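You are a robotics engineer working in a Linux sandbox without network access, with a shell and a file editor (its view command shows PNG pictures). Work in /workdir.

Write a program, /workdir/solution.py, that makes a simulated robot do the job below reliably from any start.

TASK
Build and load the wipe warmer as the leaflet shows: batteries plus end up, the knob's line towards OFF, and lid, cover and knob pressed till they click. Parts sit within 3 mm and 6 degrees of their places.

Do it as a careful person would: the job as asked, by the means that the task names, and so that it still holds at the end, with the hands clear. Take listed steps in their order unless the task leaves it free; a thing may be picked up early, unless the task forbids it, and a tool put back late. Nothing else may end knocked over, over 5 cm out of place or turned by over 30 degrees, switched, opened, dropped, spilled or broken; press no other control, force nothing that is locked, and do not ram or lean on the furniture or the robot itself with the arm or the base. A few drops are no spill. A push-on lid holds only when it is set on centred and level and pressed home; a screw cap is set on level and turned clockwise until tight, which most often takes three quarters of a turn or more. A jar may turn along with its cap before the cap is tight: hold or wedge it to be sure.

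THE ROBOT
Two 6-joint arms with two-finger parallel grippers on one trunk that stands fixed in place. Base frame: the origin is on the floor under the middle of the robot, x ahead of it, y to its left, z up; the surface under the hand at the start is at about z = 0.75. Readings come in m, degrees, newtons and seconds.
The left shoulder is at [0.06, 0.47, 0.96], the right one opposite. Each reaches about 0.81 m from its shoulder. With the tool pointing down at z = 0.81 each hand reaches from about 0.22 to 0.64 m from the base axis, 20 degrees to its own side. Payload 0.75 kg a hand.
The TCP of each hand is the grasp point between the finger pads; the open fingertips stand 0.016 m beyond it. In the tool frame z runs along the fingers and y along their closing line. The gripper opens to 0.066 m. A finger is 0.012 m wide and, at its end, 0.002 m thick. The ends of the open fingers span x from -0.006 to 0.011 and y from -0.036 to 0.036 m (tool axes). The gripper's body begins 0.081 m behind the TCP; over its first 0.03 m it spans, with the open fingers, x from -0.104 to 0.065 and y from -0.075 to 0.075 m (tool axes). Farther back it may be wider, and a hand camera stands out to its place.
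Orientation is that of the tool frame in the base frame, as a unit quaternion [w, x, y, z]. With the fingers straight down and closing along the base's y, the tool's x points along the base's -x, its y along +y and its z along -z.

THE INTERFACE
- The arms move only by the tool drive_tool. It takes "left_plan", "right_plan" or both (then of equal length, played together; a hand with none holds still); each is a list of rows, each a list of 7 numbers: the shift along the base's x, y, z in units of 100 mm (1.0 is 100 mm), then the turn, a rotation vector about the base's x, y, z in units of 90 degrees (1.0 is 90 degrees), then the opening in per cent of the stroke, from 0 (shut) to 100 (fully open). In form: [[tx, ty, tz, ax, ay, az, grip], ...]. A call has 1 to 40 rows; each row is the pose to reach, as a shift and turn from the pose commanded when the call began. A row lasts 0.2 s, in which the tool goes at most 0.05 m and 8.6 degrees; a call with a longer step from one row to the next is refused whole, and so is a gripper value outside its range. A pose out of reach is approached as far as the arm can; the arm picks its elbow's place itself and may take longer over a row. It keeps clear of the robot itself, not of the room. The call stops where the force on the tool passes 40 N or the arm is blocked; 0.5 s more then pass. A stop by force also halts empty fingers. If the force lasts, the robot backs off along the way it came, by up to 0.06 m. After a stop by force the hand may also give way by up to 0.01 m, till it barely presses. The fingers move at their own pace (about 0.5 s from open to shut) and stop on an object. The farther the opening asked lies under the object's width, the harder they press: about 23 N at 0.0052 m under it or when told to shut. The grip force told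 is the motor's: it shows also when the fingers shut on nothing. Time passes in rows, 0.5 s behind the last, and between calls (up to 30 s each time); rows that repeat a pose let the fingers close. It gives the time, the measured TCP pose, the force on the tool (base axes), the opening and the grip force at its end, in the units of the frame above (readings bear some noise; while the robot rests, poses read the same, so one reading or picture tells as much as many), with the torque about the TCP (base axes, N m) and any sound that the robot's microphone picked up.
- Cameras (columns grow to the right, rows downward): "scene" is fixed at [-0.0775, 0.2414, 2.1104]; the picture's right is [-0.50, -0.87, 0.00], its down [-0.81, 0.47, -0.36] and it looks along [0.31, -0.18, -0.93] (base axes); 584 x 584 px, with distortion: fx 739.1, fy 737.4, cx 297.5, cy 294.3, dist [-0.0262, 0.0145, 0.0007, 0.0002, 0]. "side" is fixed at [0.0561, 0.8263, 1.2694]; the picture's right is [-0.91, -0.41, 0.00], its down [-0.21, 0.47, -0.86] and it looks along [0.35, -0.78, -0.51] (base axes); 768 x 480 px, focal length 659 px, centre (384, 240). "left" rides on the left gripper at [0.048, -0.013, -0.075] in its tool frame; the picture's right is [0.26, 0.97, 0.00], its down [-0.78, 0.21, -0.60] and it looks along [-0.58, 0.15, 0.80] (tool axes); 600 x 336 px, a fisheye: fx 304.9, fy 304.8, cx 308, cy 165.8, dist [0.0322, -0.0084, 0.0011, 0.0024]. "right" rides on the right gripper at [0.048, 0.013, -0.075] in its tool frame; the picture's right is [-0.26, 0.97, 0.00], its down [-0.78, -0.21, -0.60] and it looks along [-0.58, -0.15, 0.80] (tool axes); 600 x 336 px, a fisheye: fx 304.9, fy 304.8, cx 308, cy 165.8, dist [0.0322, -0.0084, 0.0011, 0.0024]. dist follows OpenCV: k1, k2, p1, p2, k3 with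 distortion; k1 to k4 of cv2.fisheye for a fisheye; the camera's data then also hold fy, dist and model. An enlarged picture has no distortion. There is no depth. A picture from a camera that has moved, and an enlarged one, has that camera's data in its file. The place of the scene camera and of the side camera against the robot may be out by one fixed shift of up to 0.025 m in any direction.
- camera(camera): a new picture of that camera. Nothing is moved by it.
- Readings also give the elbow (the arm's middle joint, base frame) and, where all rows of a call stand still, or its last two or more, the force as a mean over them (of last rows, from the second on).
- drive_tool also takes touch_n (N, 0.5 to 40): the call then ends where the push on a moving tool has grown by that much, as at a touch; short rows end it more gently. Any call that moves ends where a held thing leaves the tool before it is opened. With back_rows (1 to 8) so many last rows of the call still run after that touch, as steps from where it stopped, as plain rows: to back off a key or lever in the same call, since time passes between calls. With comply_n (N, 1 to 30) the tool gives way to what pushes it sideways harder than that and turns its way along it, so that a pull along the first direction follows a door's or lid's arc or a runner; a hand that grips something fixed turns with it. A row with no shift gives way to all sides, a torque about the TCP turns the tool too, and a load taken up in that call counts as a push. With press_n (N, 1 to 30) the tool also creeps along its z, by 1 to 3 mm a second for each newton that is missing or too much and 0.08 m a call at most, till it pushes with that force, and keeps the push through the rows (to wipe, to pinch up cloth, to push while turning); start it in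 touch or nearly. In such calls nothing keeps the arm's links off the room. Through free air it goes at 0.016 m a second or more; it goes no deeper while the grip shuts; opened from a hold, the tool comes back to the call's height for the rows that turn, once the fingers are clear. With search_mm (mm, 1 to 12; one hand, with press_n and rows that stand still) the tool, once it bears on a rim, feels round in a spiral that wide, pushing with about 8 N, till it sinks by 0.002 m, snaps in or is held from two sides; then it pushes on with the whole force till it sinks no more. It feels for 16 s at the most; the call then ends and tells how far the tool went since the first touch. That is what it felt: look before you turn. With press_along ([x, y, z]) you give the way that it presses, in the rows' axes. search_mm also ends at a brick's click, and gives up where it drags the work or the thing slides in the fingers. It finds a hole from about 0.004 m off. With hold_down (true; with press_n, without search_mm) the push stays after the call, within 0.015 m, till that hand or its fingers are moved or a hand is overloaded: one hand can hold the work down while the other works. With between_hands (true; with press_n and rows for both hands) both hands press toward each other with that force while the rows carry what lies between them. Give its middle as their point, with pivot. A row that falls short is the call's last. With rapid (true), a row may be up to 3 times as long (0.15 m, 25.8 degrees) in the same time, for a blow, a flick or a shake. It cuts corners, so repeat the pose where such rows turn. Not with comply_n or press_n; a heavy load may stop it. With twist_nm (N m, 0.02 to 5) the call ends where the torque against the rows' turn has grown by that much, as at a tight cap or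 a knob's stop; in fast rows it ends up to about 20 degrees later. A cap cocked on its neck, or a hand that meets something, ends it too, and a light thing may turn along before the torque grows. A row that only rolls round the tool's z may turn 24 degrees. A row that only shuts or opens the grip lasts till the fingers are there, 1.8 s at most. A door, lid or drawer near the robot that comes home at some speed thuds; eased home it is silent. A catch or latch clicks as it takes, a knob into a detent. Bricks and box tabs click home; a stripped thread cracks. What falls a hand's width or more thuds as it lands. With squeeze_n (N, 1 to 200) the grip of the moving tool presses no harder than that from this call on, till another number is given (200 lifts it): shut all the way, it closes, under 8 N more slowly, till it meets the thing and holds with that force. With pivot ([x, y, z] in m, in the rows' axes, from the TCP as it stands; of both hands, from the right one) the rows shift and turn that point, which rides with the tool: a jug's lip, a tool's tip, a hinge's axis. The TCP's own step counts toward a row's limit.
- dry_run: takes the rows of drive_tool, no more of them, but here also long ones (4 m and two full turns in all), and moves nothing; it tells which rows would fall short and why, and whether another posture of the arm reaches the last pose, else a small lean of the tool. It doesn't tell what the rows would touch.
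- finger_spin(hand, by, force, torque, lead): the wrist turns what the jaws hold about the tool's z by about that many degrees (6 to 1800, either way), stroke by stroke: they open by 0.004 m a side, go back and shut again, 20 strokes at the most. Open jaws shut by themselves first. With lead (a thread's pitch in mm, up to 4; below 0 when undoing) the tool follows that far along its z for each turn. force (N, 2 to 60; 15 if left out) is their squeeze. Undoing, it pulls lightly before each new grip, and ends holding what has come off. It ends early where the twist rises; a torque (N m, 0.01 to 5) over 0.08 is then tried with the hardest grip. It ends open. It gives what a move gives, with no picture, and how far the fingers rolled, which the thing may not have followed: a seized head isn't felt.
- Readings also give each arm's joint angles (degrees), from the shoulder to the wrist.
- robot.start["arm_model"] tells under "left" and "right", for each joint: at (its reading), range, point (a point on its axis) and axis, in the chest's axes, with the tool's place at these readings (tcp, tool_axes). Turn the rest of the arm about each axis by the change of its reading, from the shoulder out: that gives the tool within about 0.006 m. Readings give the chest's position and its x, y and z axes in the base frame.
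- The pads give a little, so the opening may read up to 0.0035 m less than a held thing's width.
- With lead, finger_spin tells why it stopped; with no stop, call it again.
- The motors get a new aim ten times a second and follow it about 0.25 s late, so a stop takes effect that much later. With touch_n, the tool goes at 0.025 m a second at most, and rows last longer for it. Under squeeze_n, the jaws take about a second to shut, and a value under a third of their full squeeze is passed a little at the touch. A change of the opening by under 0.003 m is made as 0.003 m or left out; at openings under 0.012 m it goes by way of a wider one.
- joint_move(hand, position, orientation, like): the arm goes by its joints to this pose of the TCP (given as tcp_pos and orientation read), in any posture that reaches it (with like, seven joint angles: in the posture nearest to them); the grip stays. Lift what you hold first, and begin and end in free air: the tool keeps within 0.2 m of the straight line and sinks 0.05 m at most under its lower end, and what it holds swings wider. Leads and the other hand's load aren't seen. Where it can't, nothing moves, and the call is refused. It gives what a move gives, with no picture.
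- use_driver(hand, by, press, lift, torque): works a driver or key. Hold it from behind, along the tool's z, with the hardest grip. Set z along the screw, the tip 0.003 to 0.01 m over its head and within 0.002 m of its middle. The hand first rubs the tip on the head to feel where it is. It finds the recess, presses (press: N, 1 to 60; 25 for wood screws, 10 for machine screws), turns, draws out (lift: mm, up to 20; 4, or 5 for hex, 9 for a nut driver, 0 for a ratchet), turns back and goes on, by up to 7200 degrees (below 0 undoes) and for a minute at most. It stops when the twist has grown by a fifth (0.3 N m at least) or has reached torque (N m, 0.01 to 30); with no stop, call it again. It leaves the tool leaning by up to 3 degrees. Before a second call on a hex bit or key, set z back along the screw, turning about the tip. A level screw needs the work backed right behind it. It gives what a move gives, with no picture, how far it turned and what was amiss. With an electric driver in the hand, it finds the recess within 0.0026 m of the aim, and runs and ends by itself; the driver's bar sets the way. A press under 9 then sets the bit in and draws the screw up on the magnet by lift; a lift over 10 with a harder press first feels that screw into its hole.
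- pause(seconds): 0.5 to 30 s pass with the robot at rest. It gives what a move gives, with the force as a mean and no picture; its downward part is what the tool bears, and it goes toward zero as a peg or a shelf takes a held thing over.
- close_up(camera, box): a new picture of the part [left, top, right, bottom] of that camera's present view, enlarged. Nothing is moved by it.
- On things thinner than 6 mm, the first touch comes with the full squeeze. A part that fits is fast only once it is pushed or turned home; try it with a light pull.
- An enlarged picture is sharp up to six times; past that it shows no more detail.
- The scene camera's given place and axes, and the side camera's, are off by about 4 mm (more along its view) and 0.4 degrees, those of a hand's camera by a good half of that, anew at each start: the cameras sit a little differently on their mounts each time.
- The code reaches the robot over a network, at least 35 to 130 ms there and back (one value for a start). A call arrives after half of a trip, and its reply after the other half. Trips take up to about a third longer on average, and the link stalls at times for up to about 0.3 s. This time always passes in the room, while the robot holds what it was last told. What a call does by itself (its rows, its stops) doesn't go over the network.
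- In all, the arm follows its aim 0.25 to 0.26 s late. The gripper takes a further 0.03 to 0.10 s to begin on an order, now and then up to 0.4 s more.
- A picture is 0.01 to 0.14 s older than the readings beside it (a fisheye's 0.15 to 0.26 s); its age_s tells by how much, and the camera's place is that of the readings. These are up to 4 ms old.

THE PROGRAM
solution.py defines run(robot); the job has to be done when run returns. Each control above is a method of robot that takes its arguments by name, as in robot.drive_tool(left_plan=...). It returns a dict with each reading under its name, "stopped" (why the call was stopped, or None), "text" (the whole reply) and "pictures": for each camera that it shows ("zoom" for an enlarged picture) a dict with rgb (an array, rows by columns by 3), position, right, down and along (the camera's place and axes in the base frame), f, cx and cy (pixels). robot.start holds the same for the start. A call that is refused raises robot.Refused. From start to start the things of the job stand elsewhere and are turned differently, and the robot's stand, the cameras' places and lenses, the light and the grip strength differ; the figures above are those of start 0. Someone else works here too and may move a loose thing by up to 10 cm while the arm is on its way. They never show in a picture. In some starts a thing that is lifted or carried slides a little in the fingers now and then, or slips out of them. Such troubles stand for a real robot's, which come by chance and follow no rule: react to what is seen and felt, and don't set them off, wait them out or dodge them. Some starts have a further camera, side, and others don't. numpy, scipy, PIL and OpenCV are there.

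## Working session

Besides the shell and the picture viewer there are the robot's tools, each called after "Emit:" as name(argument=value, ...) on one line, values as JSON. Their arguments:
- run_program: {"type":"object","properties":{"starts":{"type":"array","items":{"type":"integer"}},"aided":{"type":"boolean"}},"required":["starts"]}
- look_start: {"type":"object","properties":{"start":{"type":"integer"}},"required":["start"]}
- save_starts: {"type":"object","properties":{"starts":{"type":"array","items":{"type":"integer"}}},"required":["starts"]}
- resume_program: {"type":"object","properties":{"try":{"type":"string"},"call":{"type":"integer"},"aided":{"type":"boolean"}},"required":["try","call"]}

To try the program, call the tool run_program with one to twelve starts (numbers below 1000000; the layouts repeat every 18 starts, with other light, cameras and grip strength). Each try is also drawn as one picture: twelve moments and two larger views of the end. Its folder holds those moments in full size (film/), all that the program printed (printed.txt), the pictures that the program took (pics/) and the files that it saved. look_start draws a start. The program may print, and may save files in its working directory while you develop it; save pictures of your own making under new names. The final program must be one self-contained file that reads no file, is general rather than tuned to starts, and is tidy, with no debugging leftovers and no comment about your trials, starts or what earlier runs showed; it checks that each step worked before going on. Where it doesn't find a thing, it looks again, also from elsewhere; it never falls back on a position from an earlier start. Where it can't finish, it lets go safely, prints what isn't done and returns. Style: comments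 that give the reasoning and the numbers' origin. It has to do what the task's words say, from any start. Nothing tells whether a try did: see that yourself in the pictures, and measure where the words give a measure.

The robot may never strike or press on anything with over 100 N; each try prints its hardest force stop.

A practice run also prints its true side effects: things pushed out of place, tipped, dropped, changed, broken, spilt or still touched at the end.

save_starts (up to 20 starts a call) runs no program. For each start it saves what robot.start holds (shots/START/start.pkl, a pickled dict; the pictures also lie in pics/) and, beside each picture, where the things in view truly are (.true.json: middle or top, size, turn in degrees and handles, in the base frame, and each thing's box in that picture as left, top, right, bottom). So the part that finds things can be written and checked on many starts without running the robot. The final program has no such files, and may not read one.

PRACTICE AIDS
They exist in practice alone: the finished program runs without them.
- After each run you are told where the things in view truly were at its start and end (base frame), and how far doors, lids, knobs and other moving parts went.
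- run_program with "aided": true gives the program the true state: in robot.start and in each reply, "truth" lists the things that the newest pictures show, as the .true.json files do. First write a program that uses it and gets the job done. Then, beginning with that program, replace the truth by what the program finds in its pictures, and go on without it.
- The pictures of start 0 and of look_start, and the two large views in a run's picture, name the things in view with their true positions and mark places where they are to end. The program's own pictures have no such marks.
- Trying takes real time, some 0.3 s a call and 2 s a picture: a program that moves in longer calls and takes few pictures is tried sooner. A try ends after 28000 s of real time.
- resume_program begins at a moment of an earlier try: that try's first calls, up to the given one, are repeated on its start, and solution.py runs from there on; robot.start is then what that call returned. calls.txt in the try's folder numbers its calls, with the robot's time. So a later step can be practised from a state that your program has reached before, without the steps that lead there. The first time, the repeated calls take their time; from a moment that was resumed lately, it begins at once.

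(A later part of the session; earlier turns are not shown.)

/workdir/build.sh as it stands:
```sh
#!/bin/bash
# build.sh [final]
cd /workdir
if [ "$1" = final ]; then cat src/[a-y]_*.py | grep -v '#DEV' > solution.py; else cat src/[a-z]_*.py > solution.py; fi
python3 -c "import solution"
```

```bash
cd /workdir && cat src/i_arm.py src/j_bench.py src/l_calibrate.py
```

```text
# ----------------------------------------------------------------------------
# One arm. Its poses are the true ones: the readings corrected by the joints'
# offsets, which are found anew from the hand camera's pictures.
# ----------------------------------------------------------------------------

WIDE_BOX = [60, 0, 540, 160]       # of a hand camera's picture: the fingers and all that is under them
STIFFNESS = np.array([45, 220, 220, 15, 50, 8]) * RAD     # N m a degree, from pressing on a table
ROW_MM, ROW_DEGREES = 34.0, 6.0    # under the limits of 50 and 8.6, with room for the slack


def slack(radius):
    """Where friction leaves each joint against its aim after moving up (first row) or down.

    The shoulder bears the arm's weight, so its share grows with the tool's distance.
    """
    far = (radius - 350) / 200
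    return np.array([[-0.28, 0.28 + 0.27 * far, 0.0, -0.16, -0.1, -0.22],
                     [0.3, 1.42 + 0.75 * far, 0.93, 0.18, 0.17, 0.33]])


class Arm:
    def __init__(self, robot, side):
        self.robot, self.side = robot, side
        self.chain = Chain(robot.start, side)
        self.offsets = np.zeros(6)
        self.slack_error = np.zeros((2, 6))
        self.opening = FULL_OPENING        # as asked for; width is as read
        self.heard = ""
        self.read(robot.start)
        self.command = self.chain.tool(self.joints)
        self.given_mount = inv(self.command) @ camera_pose(robot.start["pictures"][side])
        self.mount = self.given_mount
        # Over the robot's own platform the arm hides nothing and is clear of the other one.
        # The way there leads through the gate, round the arm's own base.
        inward = -np.sign(self.chain.shoulder[1])
        self.rest = flat(*self.chain.shoulder + (-80, 225 * inward, 60), 110 * inward) @ DOWN
        self.gate = flat(*self.chain.shoulder + (190, 215 * inward, 40), 48 * inward) @ DOWN

    def read(self, reply):
        joints = np.array(reply[self.side + "_joint angles"])[[0, 1, 3, 4, 5, 6]] * self.chain.signs
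        # The angles are rounded to 0.1 degree, or 1 mm; the tool's place is read ten times finer.
        miss = np.array(reply[self.side + "_tcp_pos"]) * 1000 - self.chain.tool(joints)[:3, 3]
        self.joints = joints + np.linalg.pinv(self.chain.jacobian(joints)[:3]) @ miss
        self.width = reply[self.side + "_grip_width"] * 1000
        self.force = np.array(reply[self.side + "_wrist_force"], float)

    @property
    def tool(self):
        return self.chain.tool(self.joints + self.offsets)

    def send(self, aims):
        """Play rows of joint aims. Rows count from the pose last commanded, so that is kept."""
        for first in range(0, len(aims), 40):
            poses = [self.chain.tool(aim) for aim in aims[first:first + 40]]
            rows = [[*map(float, between(self.command, pose) / np.repeat([100, 90], 3)),
                     float(100 * self.opening / FULL_OPENING)] for pose in poses]
            try:
                reply = self.robot.drive_tool(**{self.side + "_plan": rows})
            except self.robot.Refused as refusal:
                raise Trouble(f"a move was refused: {refusal}") from refusal
            self.read(reply)
            self.heard += "".join(line for line in reply["text"].splitlines() if line.startswith("heard"))
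            self.command = poses[-1]
            if reply["stopped"] or "commanded pose is now the measured" in reply["text"]:
                self.command = self.chain.tool(self.joints)
            if reply["stopped"]:
                raise Trouble(reply["stopped"])

    def follow(self, path, push=0.0, free=True):
        """Go through the poses, each joint aimed ahead by its friction, bearing down by push (N)."""
        wanted = np.vstack([self.joints, self.chain.solve(np.array(path)) - self.offsets])
        count = len(wanted)
        aims = []
        for k, (joints, load) in enumerate(zip(wanted, np.broadcast_to(push, count))):
            travel = wanted[min(k + 2, count - 1)] - wanted[max(k - 3, 0)]
            way = np.clip(travel / 0.12, -1, 1)
            share = np.array([1 + way, 1 - way]) / 2
            radius = norm(self.chain.tool(joints)[:2, 3] - self.chain.shoulder[:2])
            torque = -load * self.chain.jacobian(joints)[2] / RAD / 1000
            aims.append(joints - (share * (slack(radius) + self.slack_error)).sum(0) + torque / STIFFNESS)
        self.send(self.lead_in(aims[0]) + aims[1:] + aims[-1:])
        if free:
            self.slack_error += 0.2 * share * np.clip(self.joints - wanted[-1], -0.4, 0.4)

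    def haul(self, goal):
        """Drag a load. The soft joints pull only by trailing their aims, so most of that lead is kept."""
        lead = self.chain.solve(self.command) - self.joints
        self.send(self.lead_in(self.chain.solve(self.chain.within_reach(goal)) - self.offsets + 0.9 * lead, 7))

    def lead_in(self, aim, pace=ROW_MM):
        """Rows from the present command to this aim."""
        step = between(self.command, self.chain.tool(aim))
        count = int(max(norm(step[:3]) / pace, norm(step[3:]) / ROW_DEGREES)) + 1
        return list(np.linspace(self.chain.solve(self.command), aim, count + 1)[1:])

    def line(self, start, end, pace=ROW_MM):
        """Poses along a straight line, eased in and out. The wrist turns the way its joints allow."""
        first, last = self.chain.solve(start), self.chain.solve(end)
        shares = np.linspace(0, 1, 9)
        samples = [self.chain.tool(first + share * (last - first)) for share in shares]
        turning = 8 * max(norm(between(a, b)[3:]) for a, b in zip(samples, samples[1:]))
        length = max(norm(end[:3, 3] - start[:3, 3]) / pace, turning / ROW_DEGREES)
        speeds = np.array([0.4] + [1.0] * int(np.ceil(length - 0.8)) + [0.4])
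        path = []
        for share in np.cumsum(speeds) / speeds.sum():
            pose = self.chain.tool(first + share * (last - first))
            pose[:3, 3] = start[:3, 3] + share * (end[:3, 3] - start[:3, 3])
            path.append(self.chain.within_reach(pose))
        return path

    def go(self, *poses, pace=ROW_MM, **options):
        stops = [self.tool] + [self.chain.within_reach(pose) for pose in poses]
        self.follow([pose for a, b in zip(stops, stops[1:]) for pose in self.line(a, b, pace)], **options)

    @property
    def parked(self):
        return norm(between(self.tool, self.rest)[:3]) < 80

    def raised(self, pose, level):
        """The pose with its fingertips brought up to a level, as a list; empty if they are there already."""
        rise = level - apply(pose, TIP)[2]
        return [shift(z=rise) @ pose] if rise > 4 else []

    def travel(self, goal, level):
        """Up to a level, across and down."""
        first = [self.gate] if self.parked else self.raised(self.tool, level)
        self.go(*first, *self.raised(goal, level), goal)

    def park(self, level):
        if not self.parked:
            self.go(*self.raised(self.tool, level), self.gate, self.rest)

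    def settle(self, pose, point, tolerance, tries=4):
        """Correct the pose until a point of the tool frame is within tolerance; height counts half."""
        for attempt in range(tries + 1):
            miss = (apply(self.tool, point) - apply(pose, point)) * (1, 1, 0.5)
            if norm(miss) < tolerance or attempt == tries:
                return norm(miss)
            self.go(pose)

    def grip(self, opening):
        """Move the fingers; at 0 they squeeze whatever is between them."""
        self.opening = min(opening, FULL_OPENING)
        self.send([self.chain.solve(self.command)] * 2)

    def straddle(self, goal, width, depth):
        """Come down the last so many mm with the fingers either side of a thing."""
        self.opening = min(FULL_OPENING, width + 2 * FINGER_GAP)
        self.go(shift(z=depth + 12) @ goal, goal, pace=10)
        if self.settle(goal, TIP, 1.5, tries=2) > 3.5:
            raise Trouble("the fingers did not get to their place")

    def seize(self, width):
        self.grip(0)
        if not self.holds(width):
            raise Trouble(f"the fingers closed to {self.width:.1f} mm, not to {width:.1f}")

    def holds(self, width):
        """The pads give by up to 3.5 mm."""
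        return self.opening == 0 and -3.6 < self.width - width < 2.5

    def release(self, rise):
        """Take the load off, open a little and go up."""
        self.follow([self.tool] * 2, free=False)
        self.grip(self.width + 1.5 + 2 * PARTING_GAP)
        self.go(shift(z=rise) @ self.tool, pace=10)

    def press(self, pushes, enough):
        """Bear down harder and harder until enough() is true; tell whether it came true."""
        for push in pushes:
            if enough():
                break
            try:
                self.follow([self.tool] * 3, push=push, free=False)
            except Trouble:
                break
            dev(None, 'push', None, push, self.force, self.width)  #DEV
        return enough()

    def clicked(self):
        return any(sound in self.heard for sound in ("click", "snap"))

    def start_up(self):
        """A move by the joints to the resting pose also makes the commanded pose known."""
        try:
            reply = self.robot.joint_move(
                hand=self.side, position=list(map(float, self.rest[:3, 3] / 1000)),
                orientation=list(map(float, np.roll(Rotation.from_matrix(self.rest[:3, :3]).as_quat(), 1))),
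                like=list(map(float, np.insert(self.chain.solve(self.rest) * self.chain.signs, 2, 0))))
        except self.robot.Refused:
            self.go(self.rest)
        else:
            self.read(reply)
            self.command = self.chain.tool(self.joints) if reply["stopped"] else self.rest

    def look(self, box=WIDE_BOX):
        """The hand camera's view, taken at rest, with the fingers masked."""
        for _ in range(3):
            picture = self.robot.close_up(camera=self.side, box=box)["pictures"]["zoom"]
            drift = between(self.chain.tool(self.joints) @ self.given_mount, camera_pose(picture))
            if norm(drift * np.repeat([1, 2], 3)) < 1.0:
                break
            self.read(self.robot.pause(seconds=0.5))
        view = View(picture, self.tool @ self.mount)
        for profile in (WEDGE, ROOT):
            for finger in finger_points(profile, self.width):
                hull = cv2.convexHull(view.project(apply(self.tool, finger))[0].round().astype(np.int32))
                cv2.fillConvexPoly(view.free, hull, 0)
                cv2.polylines(view.free, [hull], True, 0, 9)
        return view


# ----------------------------------------------------------------------------
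# The bench: what stands where.
# ----------------------------------------------------------------------------

TABLE_HEIGHT = 750.0                           # from the robot's description
WORK_MIDDLE, WORK_HALF = (470, 0), (320, 600)  # the part of the table that the arms can get at
SCENE_PIXELS = 584


@dataclass(eq=False)
class Thing:
    kind: Kind
    pose: np.ndarray

    def overlaps(self, other):
        """Whether the middle of either lies within the other's footprint."""
        return any((np.abs(apply(inv(a.pose) @ b.pose, b.kind.shape.middle) - a.kind.shape.middle)
                    < a.kind.shape.size / 2 + (6, 6, 30)).all() for a, b in ((self, other), (other, self)))


def strongest(finds, wanted, least):
    """Things of the wanted kinds, from the best (kind, fit) finds that are not in each other's place."""
    wanted, things = list(wanted), []
    for kind, fit in sorted(finds, key=lambda find: -find[1].score ** 3 * find[1].support ** 0.5):
        thing = Thing(kind, fit.pose)
        if kind in wanted and fit.score > least and not any(map(thing.overlaps, things)):
            wanted.remove(kind)
            things.append(thing)
    return things


class Bench:
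    def __init__(self, robot):
        self.robot = robot
        self.scene_error = np.zeros(3)     # the scene camera's true place less its given one
        self.table = Thing(TABLE, shift(*WORK_MIDDLE, TABLE_HEIGHT))
        # The housing's shape grows by each part that goes in.
        self.housing = Thing(replace(HOUSING, shape=housing_shape()), self.table.pose)
        self.leaflets, self.trays, self.parts = [], [], []

    @property
    def level(self):
        return self.table.pose[2, 3]

    @property
    def clear(self):
        """A level at which fingertips pass over everything; the lid's handle, the highest, ends at 90."""
        return self.level + 108

    def obstacles(self, *apart):
        things = [self.table, self.housing] + self.leaflets + self.trays + self.parts
        return [(thing.kind.shape, thing.pose) for thing in things if thing not in apart]

    def scene(self, middle=None, half=0.0):
        """The scene camera's whole view, or so many mm round a point of it."""
        box = np.array([0, 0, SCENE_PIXELS, SCENE_PIXELS])
        if middle is not None:
            whole = self.robot.start["pictures"]["scene"]
            x, y, depth = apply(inv(camera_pose(whole)), middle - self.scene_error)
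            pixel = np.array([x, y]) * whole["f"] / depth + (whole["cx"], whole["cy"])
            half = min(round(half * whole["f"] / depth), SCENE_PIXELS // 2)
            box = np.tile(np.clip(pixel.round(), half, SCENE_PIXELS - half), 2) + (-half, -half, half, half)
        picture = self.robot.close_up(camera="scene", box=list(map(int, box)))["pictures"]["zoom"]
        return View(picture, shift(*self.scene_error) @ camera_pose(picture))

    def find_large_things(self):
        """Find the leaflet, the trays and the housing in the scene; the arms must be out of the way."""
        view, middle = self.scene(), self.table.pose[:3, 3]

        def best(kind, count, least, others=()):
            fits = search(view, kind, middle, WORK_HALF, others, count + 4, sigma_z=6)
            return strongest([(kind, fit) for fit in fits], [kind] * count, least)

        self.leaflets, self.trays = best(LEAFLET, 1, 0.8), best(TRAY, 2, 0.7)
        for thing in self.leaflets + self.trays:
            thing.pose = levelled(thing.pose, self.level)
        for rough in best(self.housing.kind, 2, 0.5, self.obstacles(self.housing, *self.parts)):
            view = self.scene(rough.pose[:3, 3], 230)
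            if self.find_housing(view, rough.pose[:3, 3], 20):
                return view
        raise Trouble("the housing was not found")

    def find_housing(self, view, middle, half):
        kind = self.housing.kind
        fits = search(view, kind, middle, (half, half), self.obstacles(self.housing, *self.parts), sigma_z=10)
        dev(view, 'findh', [(kind.shape, f.pose) for f in fits[:1]], [round(f.score, 2) for f in fits])  #DEV
        for found in strongest([(kind, fit) for fit in fits], [kind], 0.7):
            self.housing.pose = found.pose
            return True
        return False

    def find_parts(self, view, middle, kinds):
        """All likely (kind, fit) finds of these kinds, on or beside a tray."""
        middle = np.append(middle[:2], self.level + TRAY_FLOOR)
        return [(kind, fit) for kind in dict.fromkeys(kinds)
                for fit in search(view, kind, middle, (220, 220), self.obstacles(*self.parts))
                if not self.housing.overlaps(Thing(kind, fit.pose))]

    def see_housing(self, view, spot, sigma):
        """Bring the housing's pose up to date from a hand's view; sigma is its doubt about a spot of it."""
        housing = self.housing
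        for wider, tries in ((1, 6), (3, 40)):
            errors = spread(np.multiply(sigma, (wider, wider, 1, 1, 1, wider)),
                            housing.pose @ shift(*spot), housing.pose)
            fit = best_fit(view, housing.kind.shape, housing.pose, errors, self.obstacles(housing), tries,
                           (8 + 6 * wider, 10, 5, 3))
            dev(view, 'hous', [(housing.kind.shape, fit.pose)], fit.score, fit.support, between(housing.pose @ shift(*spot), fit.pose @ shift(*spot)))  #DEV
            if fit.score > 0.65:
                housing.pose = fit.pose
                return
        raise Trouble("the housing is not where it was expected")

    def see_part(self, view, part, doubt, around):
        """Bring a loose part's pose up to date from a hand's view; failing that, hunt so many mm around."""
        shape, others = part.kind.shape, self.obstacles(part)
        errors = spread((doubt, doubt, 2, 0.7, 0.7, 3), shift(*apply(part.pose, shape.middle)), part.pose)
        fit = judged(view, shape, best_fit(view, shape, part.pose, errors, others, tries=12))
        if around and fit.score < 0.78:
            fits = hunt(view, part.kind, np.append(part.pose[:2, 3], self.level + TRAY_FLOOR), around, others)
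            fit = max([fit] + [fit for fit in fits if fit.support > 30], key=lambda fit: fit.score)
        dev(view, 'part', [(shape, fit.pose)], fit.score, fit.support, between(part.pose, fit.pose))  #DEV
        if fit.score < 0.7:
            raise Trouble(f"the {part.kind.name} is not where it was expected")
        part.pose = fit.pose

    def sits(self, view, part, seat):
        """Whether the view shows the part in its seat. One picture tells height poorly; that is felt."""
        shape, pose = part.kind.shape, self.housing.pose @ seat
        errors = spread((1, 1, 2, 1, 1, 3), pose @ shift(z=shape.size[2]), pose)
        fit = judged(view, shape, fit_edges(view, shape, pose, errors, self.obstacles(part), (7, 4, 3)))
        miss = between(pose @ shift(z=shape.size[2]), fit.pose @ shift(z=shape.size[2]))
        dev(view, 'sits', [(shape, fit.pose)], fit.score, fit.support, miss, truth(part.kind))  #DEV
        return fit.score > 0.55 and norm(miss[:2]) < 3 and miss[2] < 4.5 and norm(miss[3:]) < 6


# ----------------------------------------------------------------------------
# Calibration. The hands truly lie up to 6 degrees from where they are read,
# differently at each start. One offset for each joint explains that to about
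# 0.3 mm, and a few views of the housing from different postures give them.
# ----------------------------------------------------------------------------

# Distance, spin, sway and least lean of the views; the last two are spares.
CALIBRATION_VIEWS = ((260, 0, 0, 0), (230, 65, 12, 0), (250, 10, 0, 28), (210, -65, -12, 0),
                     (280, -25, 8, 12), (240, 30, -8, 16))


def viewpoint(arm, target, distance, spin=0.0, sway=0.0, least_lean=0):
    """A pose from which the hand camera sees the target clear of the fingers."""
    out = target - arm.chain.shoulder
    for lean in range(least_lean, 56, 4):
        pose = (flat(*target, np.arctan2(out[1], out[0]) / RAD) @ turn(y=-lean) @ turn(x=sway)
                @ DOWN @ turn(z=spin) @ shift(*-arm.mount[:3, 3]) @ shift(0.1 * distance, 0, -distance))
        if norm(arm.chain.wrist(pose)) < EASY_STRETCH:
            break
    return arm.chain.within_reach(pose)


class Calibration:
    def __init__(self, bench, arms):
        self.bench, self.arms = bench, arms
        self.surveyed = levelled(bench.housing.pose, TABLE_HEIGHT)
        self.sightings = []       # arm, joint readings, the camera's pose as it was believed, and fit
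        self.worst = 0.0          # the largest miss left, in standard deviations

    def measure(self, arm):
        housing, shape = self.bench.housing, self.bench.housing.kind.shape
        fingers, seen = [], 0
        for posture in CALIBRATION_VIEWS:
            arm.travel(viewpoint(arm, apply(housing.pose, RIM_Z * UP), *posture), self.bench.clear)
            view = arm.look()
            fingers.append(self.find_fingers(arm, view))
            errors = spread((8, 8, 6, 2, 2, 2) if seen else (20, 20, 8, 4, 4, 4), view.pose, housing.pose)
            fit = best_fit(view, shape, housing.pose, errors, tries=40, reaches=(24, 12, 6, 3))
            dev(view, 'cal', [(shape, fit.pose)], fit.score, fit.support, fingers[-1][:3])  #DEV
            if fit.score > 0.7:
                self.sightings.append((arm, arm.joints, view.pose, fit))
                arm.mount = inv(moved(np.eye(4), np.median(fingers, axis=0))) @ arm.given_mount
                self.adjust()
                seen += 1
            if seen == 4:
                return
        raise Trouble(f"the {arm.side} hand's camera did not find the housing")

    @staticmethod
    def find_fingers(arm, view):
        """How far the open fingers seem out of place, which tells how the camera sits on its mount."""
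        bare = copy.copy(view)
        bare.free, bare.pose = np.full_like(view.free, 255), arm.given_mount
        errors = np.diag([2.5, 2.5, 3, 0.2, 0.2, 0.2])
        return between(np.eye(4), best_fit(bare, finger_shape(arm.width), np.eye(4), errors, reaches=(12, 6, 3)).pose)

    def adjust(self):
        """Find the joint offsets and the housing's pose that explain all sightings best."""
        sigma = np.array([1, 1, 1.5, 4, 3, 4] * 2 + [20, 20, 2, 1])
        floor = np.diag([0.3, 0.3, 0.4, 0.12, 0.12, 0.12]) ** 2      # no fit is better than the shapes
        scales = [np.linalg.cholesky(np.linalg.inv(np.linalg.inv(fit.information + 1e-4 * np.eye(6)) + floor)).T
                  for *_, fit in self.sightings]

        def unpack(values):
            values = values * sigma
            housing = moved(self.surveyed, np.insert(values[12:], 3, (0, 0)))
            return dict(zip(self.arms, (values[:6], values[6:12]))), housing

        def misses(values):
            offsets, housing = unpack(values)
            rows = [values]
            for scale, (arm, joints, believed, fit) in zip(scales, self.sightings):
                camera = arm.chain.tool(joints + offsets[arm]) @ arm.mount
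                rows.append(scale @ between(fit.pose, believed @ inv(camera) @ housing))
            return np.concatenate(rows)

        result = least_squares(misses, np.zeros(len(sigma)), max_nfev=8)
        offsets, self.bench.housing.pose = unpack(result.x)
        for arm in self.arms:
            arm.offsets = offsets[arm]
        self.worst = norm(result.fun[len(sigma):].reshape(-1, 6)).max()
```

```bash
cd /workdir && cat src/k_plan.py src/m_transfer.py
```

```text
# ----------------------------------------------------------------------------
# Choosing the arm and the grasp. The housing stands at the edge of both arms'
# reach, and a tool that leans outwards reaches farther. It may lean freely
# about the fingers' closing line, but across it only by their toe-in.
# ----------------------------------------------------------------------------

LEANS = np.array(list(product(range(-50, 51, 5), (-5, 0, 5))))
LEAN_COSTS = ((LEANS / (14, 4)) ** 2).sum(1)


@dataclass
class Grasp:
    arm: Arm
    pose: np.ndarray      # the tool in the part's frame
    width: float
    cost: float
    twist: float = 0.0    # the part's turn against its seat; its symmetry makes that the same


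def cramp(spare):
    """The cost of little spare room."""
    return np.where(spare > 0, np.maximum(0, 1 - spare / 8) ** 2, np.inf)


class Choices:
    """All the grasps of a part, with what they cost where it lies and at its seat."""

    def __init__(self, bench, arms, part, seat, assembly):
        kind = part.kind
        self.arms, self.part = arms, part
        self.grips = np.array([(direction + flip, width) for direction, width in kind.grips for flip in (0, 180)])
        self.poses = np.array([[grasp_pose(kind.tips * UP, direction, *lean) for lean in LEANS]
                               for direction in self.grips[:, 0]])
        self.over_seat = seat @ shift(z=kind.mouth + 4) @ self.poses
        self.at_seat = LEAN_COSTS + cramp(np.array([
            room(seat @ shift(z=kind.drop) @ poses, width + 2 * PARTING_GAP, [(assembly, np.eye(4))])
            for poses, width in zip(self.poses, self.grips[:, 1])]))
        at_part = cramp(np.array([
            room(part.pose @ poses, min(FULL_OPENING, width + 2 * FINGER_GAP), bench.obstacles(part))
            for poses, width in zip(self.poses, self.grips[:, 1])]))
        self.twists = self.grips[:, None, 0] - self.grips[:, 0]
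        same = np.abs(wrap(self.twists, kind.symmetry)) < 1
        # By arm, grip at the seat, grip where the part lies, and lean.
        self.picking = np.array([
            np.where(same[..., None], arm.chain.strain(shift(z=10) @ part.pose @ self.poses) + at_part, np.inf)
            for arm in arms])

    def costs(self, housings):
        """Cost of the whole step, by pose of the housing, arm, grip at the seat, and lean."""
        costs = np.tile(self.picking.min(2) + self.at_seat, (len(housings), 1, 1, 1))
        for side, arm in enumerate(self.arms):
            possible = np.isfinite(costs[0, side])
            costs[:, side, possible] += arm.chain.strain(housings[:, None] @ self.over_seat[possible])
        return costs

    def least(self, housings):
        """The least cost for each pose of the housing, worked out in batches to spare memory."""
        batches = np.array_split(housings, len(housings) // 200 + 1)
        return np.concatenate([self.costs(batch).min((1, 2, 3)) for batch in batches])

    def best(self, housing, whim):
        """The best grasp. After a failure some whim, in units of cost, brings up another one."""
        costs = self.costs(housing[None])[0]
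        chance = whim * np.random.default_rng(whim).random(costs.shape)
        side, at_seat, lean = np.unravel_index((costs + chance).argmin(), costs.shape)
        at_part = self.picking[side, at_seat, :, lean].argmin()
        return Grasp(self.arms[side], self.poses[at_part, lean], self.grips[at_part, 1],
                     costs[side, at_seat, lean], self.twists[at_seat, at_part])


def choices_ahead(bench, arms, steps):
    """The choices for each of these steps whose part has been found; the easier of two twins goes first."""
    assembly, parts, ahead = copy.deepcopy(bench.housing.kind.shape), list(bench.parts), []
    for kind, seat in steps:
        twins = [Choices(bench, arms, part, seat, assembly) for part in parts if part.kind is kind]
        if twins:
            ahead.append(min(twins, key=lambda choices: choices.least(bench.housing.pose[None])[0]))
            parts.remove(ahead[-1].part)
        assembly.add(kind.shape, seat[:3, 3])
    return ahead


# ----------------------------------------------------------------------------
# Where leaning is not enough, the housing is slid nearer. It is too heavy to
# lift, so it goes along the table, between the trays.
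# ----------------------------------------------------------------------------

SLIDE_STEP = np.array([10.0, 10.0, 5.0])       # of the grid of x, y and yaw
SLIDE_COST = 5.0                               # for each taking hold of the housing
SLIDE_LAG = 20.0                               # degrees that the housing may trail a turning hand
FRICTION_RADIUS = 115.0                        # the housing bears on its corners


def handholds(to_come):
    """The grips for sliding the housing: fingertips' spot, closing direction, width and lever.

    The lever is the twist that the grip can give, divided by the 8 N that
    sliding takes. On a wall it is short, for twisting pries the fingers open.
    """
    holds = [((CONTROL_X, 20, RIM_Z + 1.5), 0, 36.0, 45.0)] if COVER in to_come else []
    if LID in to_come:
        wall = 8.4 if TUB in to_come else 11.4    # once the tub is in, its wall is gripped too
        holds += [((CAVITY_X + x, side * (58 - wall / 2), 53), 90, wall, 25.0)
                  for x in (-WELL_X, WELL_X) for side in (-1, 1)]
        holds += [((wall / 2 - 113, 0, 53), 0, wall, 25.0)]
    return holds


def lever_needed(poses, moves, spot):
    """The twist, over the sliding force, with which a grip at the spot has to guide these small moves."""
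    arm = poses[:, :2, :3] @ spot
    swing = moves[:, 2] * RAD * FRICTION_RADIUS
    moment = FRICTION_RADIUS * swing - (arm[:, 0] * moves[:, 1] - arm[:, 1] * moves[:, 0])
    return np.abs(moment) / np.hypot(norm(moves[:, :2]), swing)


def free_places(bench):
    """Grid cells, poses and tightness of the housing's possible places; the first is its present one.

    The table's edge is not looked for: the housing keeps within the ground
    that the trays and the housing itself prove to be table.
    """
    cells = np.mgrid[-20:21, -16:17, -30:31].reshape(3, -1).T
    cells = cells[np.argsort(norm(cells))]
    housing = bench.housing.pose
    turns = np.array([flat(*housing[:3, 3], yaw_of(housing) + k * SLIDE_STEP[2]) for k in range(-30, 31)])
    poses = turns[cells[:, 2] + 30]
    poses[:, :2, 3] += cells[:, :2] * SLIDE_STEP[:2]

    def footprint(shape, step):
        return np.insert(outline(*shape.size[:2], 0, step)[0], 2, 5, axis=1)

    def corners(thing):
        return np.array([(x, y, 0) for x in (-0.5, 0.5) for y in (-0.5, 0.5)]) * thing.kind.shape.size

    def placed(points):
        return points @ np.swapaxes(poses[:, :3, :3], 1, 2) + poses[:, None, :3, 3]

    ground = np.vstack([apply(thing.pose, corners(thing)) for thing in bench.trays + [bench.housing]])
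    borders = ConvexHull(ground[:, :2]).equations
    spare = 20 - (placed(corners(bench.housing))[..., :2] @ borders[:, :2].T + borders[:, 2]).max((1, 2))
    cells, poses, spare = cells[spare > 0], poses[spare > 0], spare[spare > 0]
    rim = placed(np.vstack([corners(bench.housing), footprint(HOUSING.shape, 25)]))
    for thing in bench.leaflets + bench.trays + bench.parts:
        low, high = thing.kind.shape.blocks[:, 0, :2].min(0), thing.kind.shape.blocks[:, 1, :2].max(0)
        own = apply(inv(thing.pose), rim)[..., :2]
        spare = np.minimum(spare, norm(own - np.clip(own, low, high)).min(1))
    free = spare >= min(10.0, spare[0])
    return cells[free], poses[free], 1 - np.minimum(spare[free], 25) / 25


def plan_slide(bench, arms, ahead):
    """The grasp and the housing's poses for the first stretch of the most useful slide, if any is worth it.

    The graph has one layer of places for the housing left alone and one for each grasp.
    """
    cells, poses, tight = free_places(bench)
    to_come = [choices.part.kind for choices in ahead]
    # From the last step backwards: what the rest of the job costs at each place, later slides allowed.
    later = 0.0
    for k in reversed(range(len(ahead))):
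        rest = np.minimum(ahead[k].least(poses), 60) + later
        later = np.minimum(rest, rest.min() + 4 * SLIDE_COST) if handholds(to_come[k:]) else rest
    a, b = cKDTree(cells).query_pairs(2.3, output_type="ndarray").T
    moves = (cells[b] - cells[a]) * SLIDE_STEP
    lengths = norm(moves / (80, 80, 20)) * (1 + tight[a] + tight[b])
    grasps, links, count = [None], [], len(cells)
    for spot, direction, width, lever in handholds(to_come):
        guided = lever_needed(poses[a], moves, spot) < lever
        for arm, flip, lean in product(arms, (0, 180), (-30, -15, 0, 15, 30)):
            before, pose, after = (grasp_pose(spot, direction + flip + lag, lean) for lag in (-SLIDE_LAG, 0, SLIDE_LAG))
            if room(shift(z=2) @ poses[0] @ pose, width + 2 * FINGER_GAP, bench.obstacles()) < 0:
                continue
            reached = np.isfinite(arm.chain.strain(poses[:, None] @ shift(z=15) @ [before, after]).sum(1))
            layer, kept, ends = count * len(grasps), guided & reached[a] & reached[b], np.flatnonzero(reached)
            grasps.append(Grasp(arm, pose, width, SLIDE_COST + (lean / 25) ** 2))
            links += [(lengths[kept], layer + a[kept], layer + b[kept]),
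                      (np.full(len(ends), grasps[-1].cost / 2), ends, layer + ends)]
    if not links:
        return None
    costs, starts, ends = map(np.concatenate, zip(*links))
    graph = coo_matrix((costs, (starts, ends)), shape=(count * len(grasps),) * 2)
    way, previous = dijkstra(graph, directed=False, indices=0, return_predecessors=True)
    node, stretch = (rest + way[:count] + tight).argmin(), []
    while node > 0:
        stretch = [node] + stretch if node >= count else []
        node = previous[node]
    return (grasps[stretch[0] // count], poses[np.array(stretch[1:]) % count]) if stretch else None


# ----------------------------------------------------------------------------
# One part's way from where it lies to its seat.
# ----------------------------------------------------------------------------

CLICK_PUSHES = (10, 16, 22, 27, 32)      # N; a catch takes 2 to 25, and the robot stops at 40


class Transfer:
    def __init__(self, bench, part, grasp, seat):
        self.bench, self.part, self.grasp = bench, part, grasp
        self.arm, self.kind = grasp.arm, part.kind
        self.seat = seat @ turn(z=grasp.twist)
        self.origin = part.pose
        self.held = inv(grasp.pose)       # the part in the tool frame

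    def approach(self):
        """Look at the part from just above; tell whether it lies as the grasp was planned for."""
        arm, part = self.arm, self.part
        arm.opening = FULL_OPENING
        arm.travel(shift(z=60) @ part.pose @ self.grasp.pose, self.bench.clear)
        self.bench.see_part(arm.look(), part, 6, 120)
        change, self.origin = between(self.origin, part.pose), part.pose
        return norm(change[:3]) < 15 and norm(change[3:]) < 12

    def take(self):
        arm, kind = self.arm, self.kind
        goal = self.part.pose @ self.grasp.pose
        arm.straddle(goal, self.grasp.width, kind.shape.size[2] - kind.tips)
        self.bench.see_part(arm.look(), self.part, 2, 0)
        held = inv(arm.tool) @ self.part.pose
        miss = apply(held, kind.tips * UP) - apply(self.held, kind.tips * UP)
        if norm(miss) > 6:
            raise Trouble(f"the {kind.name} is not between the fingers")
        if norm(miss) > 2.5:
            arm.settle(self.part.pose @ self.grasp.pose, TIP, 1.2, tries=2)
            held = inv(arm.tool) @ self.part.pose
        self.held = shift(y=-apply(held, kind.tips * UP)[1]) @ held      # the fingers centre it
        arm.seize(self.grasp.width)
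        arm.go(shift(z=60) @ goal, pace=15)
        if not arm.holds(self.grasp.width):
            raise Trouble(f"the {kind.name} has slipped")

    def see_held(self, view, sigma):
        """Find the part in the fingers. It can slide and swing between them, so if need be look wider."""
        tool = self.arm.tool
        guess, best = tool @ self.held, Fit(self.part.pose)
        for doubt, tries in ((sigma, 4), ((5, 0.6, 5, 1, 10, 3), 24)):
            fit = best_fit(view, self.kind.shape, guess, spread(doubt, tool @ shift(*TIP), guess),
                           tries=tries, reaches=(12, 6, 3))
            best = fit if fit.score > best.score + 0.03 else best
            if best.score > 0.8:
                break
        dev(view, 'held', [(self.kind.shape, best.pose)], best.score, best.support, between(self.held, inv(tool) @ best.pose), self.arm.width)  #DEV
        if best.score < 0.6 or not self.arm.holds(self.grasp.width):
            raise Trouble(f"the {self.kind.name} is not in the fingers as it should be")
        self.part.pose, self.held = best.pose, inv(tool) @ best.pose

    def over(self, height, aside=(0, 0)):
        """The tool's pose that holds the part so high over its seat."""
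        return self.bench.housing.pose @ self.seat @ shift(*aside, height) @ inv(self.held)

    def height(self, point=None):
        """How high the part's foot, or another point of the tool frame, is over the seat."""
        point = self.held[:3, 3] if point is None else point
        return apply(inv(self.bench.housing.pose @ self.seat) @ self.arm.tool, point)[2]

    def aim(self, gap, doubt):
        """One picture shows both part and housing, so the arm's errors drop out."""
        arm, mouth = self.arm, self.kind.mouth
        view = arm.look()
        self.see_held(view, doubt * np.array([0.6, 0.3, 0.6, 0.5, 0.8, 0.8]))
        self.bench.see_housing(view, apply(self.seat, mouth * UP), doubt * np.array([1.2, 1.2, 1, 0.3, 0.3, 0.4]))
        if (norm(arm.chain.wrist(self.over(mouth + 4))) > FREE_STRETCH
                or room(self.over(self.kind.drop), arm.width, self.bench.obstacles(self.part)) <= -0.5):
            raise Trouble(f"the {self.kind.name} can't be set in as it is held")
        arm.go(self.over(mouth + gap), pace=6)

    def enter(self):
        """Get the part's foot into its hole.

        The play is about 1 mm, as large as the joints' stick and slip. So the
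        part is set down lightly, and if it stays on the rim it is lifted and
        set down again, each time a little farther out along a spiral.
        """
        arm, mouth = self.arm, self.kind.mouth
        arm.travel(self.over(mouth + 24), self.bench.clear + self.kind.tips)
        self.aim(9, 2.5)
        arm.heard = ""
        for hop in range(9):
            if hop % 3 == 0:
                self.aim(5, 1.0)
            aside = 0.7 * np.sqrt(max(0, hop - 1)) * np.array([np.cos(2.4 * hop), np.sin(2.4 * hop)])
            arm.settle(self.over(mouth + 4, aside), self.held[:3, 3], 1.0)
            arm.go(self.over(mouth - 6, aside), pace=2.5, free=False)
            dev(None, 'hop', None, hop, (inv(self.bench.housing.pose @ self.seat) @ arm.tool @ self.held)[:3, 3] - mouth * UP, arm.force, truth(self.kind))  #DEV
            if self.height() < mouth - 2.7:
                return
            arm.go(self.over(mouth + 6), pace=4)
        raise Trouble(f"the {self.kind.name} stays on the rim of its place")

    def lower(self):
        arm, kind = self.arm, self.kind
        arm.go(self.over(kind.drop or -3), pace=5, free=False)
        dev(None, 'down', None, self.height(), arm.force, truth(kind))  #DEV
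        if not arm.press((6, 12), lambda: self.height() < kind.drop + 3.5):
            raise Trouble(f"the {kind.name} sticks {self.height():.0f} mm over its seat")
        if kind.clicks:
            arm.press(CLICK_PUSHES, arm.clicked)
        arm.release(kind.shape.size[2] - kind.tips + 12)

    def press_home(self):
        """Shut fingertips press on the part's top, until it clicks or is felt to be down."""
        arm, kind = self.arm, self.kind
        top, upright = kind.shape.size[2], arm.tool
        corner = TIP - (np.clip(5 * upright[2, 0], -1, 1) * TIP_WIDTH / 2, 0, 0)    # the lower one, if it leans

        def at(height):
            spot = apply(self.bench.housing.pose @ self.seat, (top + height) * UP)
            return shift(*spot - apply(upright, corner)) @ upright

        def down():
            return self.height(corner) < top + 2.5

        arm.grip(0)
        arm.go(at(kind.drop + 6), at(-2.5), pace=5, free=False)
        dev(None, 'tamp', None, self.height(corner) - top, arm.force, truth(kind))  #DEV
        home = arm.press(CLICK_PUSHES, arm.clicked) if kind.clicks else arm.press((6, 12, 20), down)
        arm.go(at(kind.drop + 15), pace=12)
        if not home:
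            raise Trouble(f"the {kind.name} does not go home")

    def inspect(self):
        """Look whether the part sits in its place now that the hand is off it."""
        arm, bench, shape = self.arm, self.bench, self.kind.shape
        arm.go(*arm.raised(arm.tool, bench.clear + 10) or [arm.tool])
        arm.grip(FULL_OPENING)
        view = arm.look()
        self.part.pose = bench.housing.pose @ self.seat
        bench.see_housing(view, apply(self.seat, shape.middle), (2, 2, 2, 0.5, 0.5, 1))
        if not bench.sits(view, self.part, self.seat):
            raise Trouble(f"the {self.kind.name} does not sit in its place")

    def put_back(self):
        """Lay a part that is still in the fingers down where it came from."""
        arm = self.arm
        if arm.opening == 0 and arm.width > 1.5:
            tool = self.origin @ self.grasp.pose
            edges = self.kind.shape.edges[:, :3]
            sunk = apply(self.origin, edges)[:, 2].min() - apply(tool @ self.held, edges)[:, 2].min()
            arm.go(*arm.raised(arm.tool, self.bench.clear) or [arm.tool], pace=8, free=False)
            arm.travel(shift(z=sunk + 25) @ tool, self.bench.clear + self.kind.tips + sunk)
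            arm.go(shift(z=sunk) @ tool, pace=5, free=False)
            arm.release(40)

    def complete(self):
        self.take()
        self.enter()
        self.lower()
        if self.kind.drop or self.kind.clicks and not self.arm.clicked():
            self.press_home()
        self.inspect()


def slide_housing(bench, grasp, path):
    """Drag the housing along the path. The hand leads the gripped spot; twisting it trims the housing's yaw."""
    arm, housing = grasp.arm, bench.housing
    spot = apply(grasp.pose, TIP)
    arm.opening = FULL_OPENING
    arm.travel(shift(z=60) @ housing.pose @ grasp.pose, bench.clear)
    bench.see_housing(arm.look(), spot, (3, 3, 2, 0.5, 0.5, 1))
    arm.straddle(housing.pose @ grasp.pose, grasp.width, 14)
    bench.see_housing(arm.look(), spot, (1, 1, 1, 0.3, 0.3, 0.5))
    arm.seize(grasp.width)
    grip, lag = inv(levelled(housing.pose, bench.level)) @ arm.tool, 0.0

    def leading(angle):
        return shift(*spot) @ turn(z=angle) @ shift(*-spot) @ grip

    def haul(goal):
        last = arm.tool
        arm.haul(goal @ leading(np.clip(lag, -SLIDE_LAG, SLIDE_LAG)))
        view = arm.look()
        # The spot has gone with the fingers; the yaw lies between the old one and the goal's.
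        pivot = shift(*apply(housing.pose, spot))
        halfway = pivot @ turn(z=between(housing.pose, goal)[5] / 2) @ inv(pivot) @ housing.pose
        housing.pose = shift(*apply(arm.tool, TIP) - apply(last, TIP)) @ halfway
        bench.see_housing(view, spot, (1.5, 1.5, 1.5, 0.5, 0.5, 3))
        return yaw_of(inv(housing.pose) @ arm.tool @ inv(grip))

    def distance(goal):
        return norm((apply(goal, spot) - apply(housing.pose, spot))[:2])

    goals = [levelled(goal, bench.level) for goal in path]
    for _ in range(len(goals) + 6):
        while len(goals) > 1 and distance(goals[0]) < 20:
            goals.pop(0)
        if distance(goals[0]) < 7 or abs(between(housing.pose, goals[0])[5]) > 25:
            break
        lag = haul(goals[0])
        dev(None, 'haul', None, len(goals), housing.pose[:2, 3], yaw_of(housing.pose), between(housing.pose, goals[0])[[0, 1, 5]], lag, arm.width, arm.force, arm.chain.solve(arm.command) - arm.joints)  #DEV
    arm.go(levelled(housing.pose, bench.level) @ grip, pace=8, free=False)
    arm.release(60)
    arm.grip(FULL_OPENING)
    bench.see_housing(arm.look(), spot, (3, 3, 2, 1, 1, 3))
```

```bash
cd /workdir && cat src/p_job.py src/z_dev.py; ls runs | tail -20
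```

```text
# ----------------------------------------------------------------------------
# The job.
# ----------------------------------------------------------------------------

ATTEMPTS = 5          # for each step
EASY_COST = 2.5       # for a step that costs no more, sliding the housing is not thought about


class Job:
    def __init__(self, robot):
        self.arms = [Arm(robot, "left"), Arm(robot, "right")]
        self.bench = Bench(robot)
        self.steps = list(STEPS)      # those still to do

    def park(self, but=None):
        for arm in self.arms:
            if arm is not but:
                arm.park(self.bench.clear)

    def let_go(self):
        """Free the hands from whatever they are at, and take them away."""
        for arm in self.arms:
            for _ in range(3):
                try:
                    if arm.opening == 0 and not arm.parked:
                        arm.release(20)
                    arm.park(self.bench.clear)
                    break
                except Trouble as trouble:
                    print(f"While withdrawing the {arm.side} hand: {trouble}")

    def calibrate(self):
        bench = self.bench
        bench.find_large_things()
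        before = bench.housing.pose
        calibration = Calibration(bench, self.arms)
        for arm in self.arms:
            calibration.measure(arm)
            self.park()
        by_hands = bench.housing.pose
        dev(None, 'calibrated', None, calibration.worst, self.arms[0].offsets, self.arms[1].offsets, between(before, by_hands))  #DEV
        # All this holds only if the housing stood still meanwhile.
        view = bench.scene(before[:3, 3], 230)
        after = fit_edges(view, bench.housing.kind.shape, before, np.diag([3, 3, 0.3, 0.1, 0.1, 1]))
        if calibration.worst > 15 or after.score < 0.7 or norm(between(before, after.pose)) > 3:
            raise Trouble("the views of the housing do not agree")
        error = by_hands[:3, 3] - before[:3, 3]
        bench.scene_error += error
        bench.housing.pose, bench.table.pose[2, 3] = by_hands, by_hands[2, 3]
        for thing in bench.leaflets + bench.trays:
            thing.pose = levelled(shift(*error) @ thing.pose, bench.level)

    # -- Finding the parts ---------------------------------------------------

    def missing(self):
        kinds = [kind for kind, _ in self.steps]
        for part in self.bench.parts:
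            kinds.remove(part.kind)
        return kinds

    def hand_view(self, target, distance, spin=0.0):
        arm = min(self.arms, key=lambda arm: norm(target - arm.chain.shoulder))
        self.park(but=arm)
        arm.opening = FULL_OPENING
        arm.travel(viewpoint(arm, target, distance, spin), self.bench.clear)
        return arm.look()

    def further_views(self):
        """Views in which to hunt for a part, each with the middle of its ground: all the table, then by hand."""
        bench = self.bench
        trays = [tray.pose[:3, 3] for tray in bench.trays]
        grid = [bench.table.pose[:3, 3] + (x, y, 0) for x in (-130, 150) for y in (0, -380, 380)]
        for middle in trays + grid:
            yield bench.scene(middle, 260), middle
        for middle in trays + grid[:3]:
            yield self.hand_view(middle, 330), middle

    def find_parts(self):
        bench = self.bench
        bench.parts = []
        wanted, finds = self.missing(), []
        for tray in bench.trays:
            finds += bench.find_parts(bench.scene(tray.pose[:3, 3], 230), tray.pose[:3, 3], wanted)
        bench.parts = strongest(finds, wanted, 0.72)
        dev(None, 'found', None, [k.name for k in self.missing()], min((f.score for k, f in finds if any(f.pose is p.pose for p in bench.parts)), default=0), len(bench.trays), len(bench.leaflets))  #DEV
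        views = self.further_views()
        while self.missing() and (seen := next(views, None)):
            view, middle = seen
            finds = [(kind, fit) for kind in dict.fromkeys(self.missing())
                     for fit in hunt(view, kind, middle + TRAY_FLOOR * UP, 220, bench.obstacles())
                     if not any(map(Thing(kind, fit.pose).overlaps, bench.parts + [bench.housing]))]
            bench.parts += strongest(finds, self.missing(), 0.72)
            dev(view, 'hunt', [(k.shape, f.pose) for k, f in finds], [round(f.score, 2) for k, f in finds])  #DEV

    # -- The steps -----------------------------------------------------------

    def choose(self, whim):
        """The part and the grasp for the next step; the housing is slid first where that pays."""
        bench, kind = self.bench, self.steps[0][0]
        for slides_left in (4, 3, 2, 1, 0):
            bench.housing.pose = levelled(bench.housing.pose, bench.level)
            ahead = choices_ahead(bench, self.arms, self.steps)
            if not ahead or ahead[0].part.kind is not kind:
                raise Trouble(f"no {kind.name} was found")
            # The lid covers the housing's walls, so before it goes on all later steps count.
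            costs = [choices.least(bench.housing.pose[None])[0] for choices in (ahead if kind is LID else ahead[:1])]
            plan = slides_left and max(costs) > EASY_COST and plan_slide(bench, self.arms, ahead)
            if not plan:
                break
            dev(None, '== slide', None, plan[0].arm.side, apply(plan[0].pose, TIP), 180 - tilt_of(plan[0].pose), between(bench.housing.pose, plan[1][-1]))  #DEV
            self.park(but=plan[0].arm)
            slide_housing(bench, *plan)
        grasp = ahead[0].best(bench.housing.pose, whim)
        dev(None, '=====', None, kind.name, grasp.arm.side, grasp.cost, 180 - tilt_of(grasp.pose), grasp.width)  #DEV
        if np.isinf(grasp.cost):
            raise Trouble(f"neither arm can bring the {kind.name} to its place")
        return ahead[0].part, grasp

    def step(self, attempt):
        bench, (kind, seat) = self.bench, self.steps[0]
        if attempt:
            bench.find_large_things()
        if attempt or not bench.parts:
            self.find_parts()
        for _ in range(3):
            transfer = Transfer(bench, *self.choose(max(0, attempt - 1)), seat)
            self.park(but=transfer.arm)
            if transfer.approach():
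                break
        try:
            transfer.complete()
        except Trouble:
            transfer.put_back()
            raise
        bench.parts.remove(transfer.part)
        bench.housing.kind.shape.add(kind.shape, seat[:3, 3], 1.0 if kind.clicks else 0.4)
        self.steps.pop(0)

    def persist(self, title, action):
        """Try until the action works; after a failure the hands withdraw and everything is looked at anew."""
        for attempt in range(ATTEMPTS):
            try:
                action(attempt)
                return True
            except Trouble as trouble:
                print(f"{title}, attempt {attempt + 1}: {trouble}")
                self.let_go()
        return False

    def do(self):
        for arm in self.arms:
            arm.start_up()
        going = self.persist("Calibration", lambda attempt: self.calibrate())
        while going and self.steps:
            going = self.persist(self.steps[0][0].name.capitalize(), self.step)
        self.let_go()
        if self.steps:
            print("Not done, these are not in:", ", ".join(kind.name for kind, _ in self.steps))
        else:
            print("The wipe warmer is built and loaded.")


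def run(robot):
    robot = Spy(robot)  #DEV
    Job(robot).do()
    finale(robot)  #DEV


import pickle, time, builtins
np.set_printoptions(precision=1, suppress=True, linewidth=250, legacy='1.25') if np.__version__>='2' else np.set_printoptions(precision=1, suppress=True, linewidth=250)
NM={'warmer housing':HOUSING,'heater plate':HEATER,'twin tub':TUB,'wipe stack':STACK,'press plate':PLATE,'warmer lid':LID,'battery':BATTERY,'battery cover':COVER,'heat knob':KNOB,'parts tray':TRAY,'wipe warmer leaflet':LEAFLET}
DEV={'n':0,'t':0,'truth':{},'calls':0,'pics':0,'t0':time.time()}
def log(*a): builtins.print(*a,file=open('log.txt','a'))
def print(*a,**k):
    builtins.print(*a,**k)
    if DEV['calls']: log('PRINT',*a)
def tpose(t): return flat(t['centre'][0]*1e3,t['centre'][1]*1e3,t['foot_top_z'][0]*1e3,t['yaw'])@shift(y=-96*('leaflet' in t['name']))
class Spy:
    def __init__(s,r): s.r=r; s.start=r.start; s.Refused=r.Refused
    def __getattr__(s,name):
        def call(**kw):
            r=getattr(s.r,name)(**kw); DEV['calls']+=1; DEV['t']=r.get('t',DEV['t']); DEV['pics']+=name in('close_up','camera')
            if r.get('truth'): DEV['truth']=r['truth']
            extra=[x for x in r['text'].split('\n') if x and not x.startswith(('left_','right_','left joints','right joints','chest','t:','stops so far'))]
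            if extra and name not in('close_up','camera'): log('   !!',DEV['calls'],extra)
            return r
        return call
def truth(kind):
    T=DEV['truth']; H=[t for t in T if t['name']=='warmer housing']; P=[t for t in T if NM.get(t['name']) is kind]
    if not H or not P: return ''
    if kind is HOUSING: return 'T%s %s %s'%(H[0]['centre'],H[0]['yaw'],H[0]['tilt'])
    out=[np.r_[(inv(tpose(H[0]))@tpose(t))[:3,3],wrap(t['yaw']-H[0]['yaw']),t['tilt']] for t in P]
    return 'T'+' '.join(str(o) for o in out if norm(o[:2])<130)
def dev(view,tag,items,*info):
    name=''
    if view is not None:
        DEV['n']+=1; name='v%03d'%DEV['n']
        im=view.rgb[...,::-1].copy(); im[view.free==0,0]=90
        for s,p in items:
            for q in Edges(view,s,p).pixel: cv2.circle(im,tuple((q*16).astype(int)),10,(0,0,255),-1,cv2.LINE_AA,4)
        cv2.putText(im,name+tag,(5,20),0,.6,(0,255,255),2); cv2.imwrite(f'{name}_{tag}.jpg',im)
        pickle.dump((name,tag,DEV['calls'],view.pose,cv2.imencode('.png',view.free)[1],[p for s,p in items]),open('views.pkl','ab'))
    log(' '.join(' '.join(['c%d'%DEV['calls'],'%.0fs'%DEV['t'],name,tag]+[('%.2f'%v if isinstance(v,(float,np.floating)) else str(v)) for v in info]).split()))
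def finale(robot):
    robot.close_up(camera='scene',box=[146,146,438,438]); log('real',time.time()-DEV['t0'])
007_start0
007_start21
008_start0
009_start0
010_start15
011_start19
011_start22
011_start23
011_start24
011_start25
011_start26
011_start27
011_start29
011_start30
011_start32
011_start34
011_start35
012_start44
012_start50
013_start44
```

```bash
cd /workdir && ./build.sh
```

```text
(no output)
```

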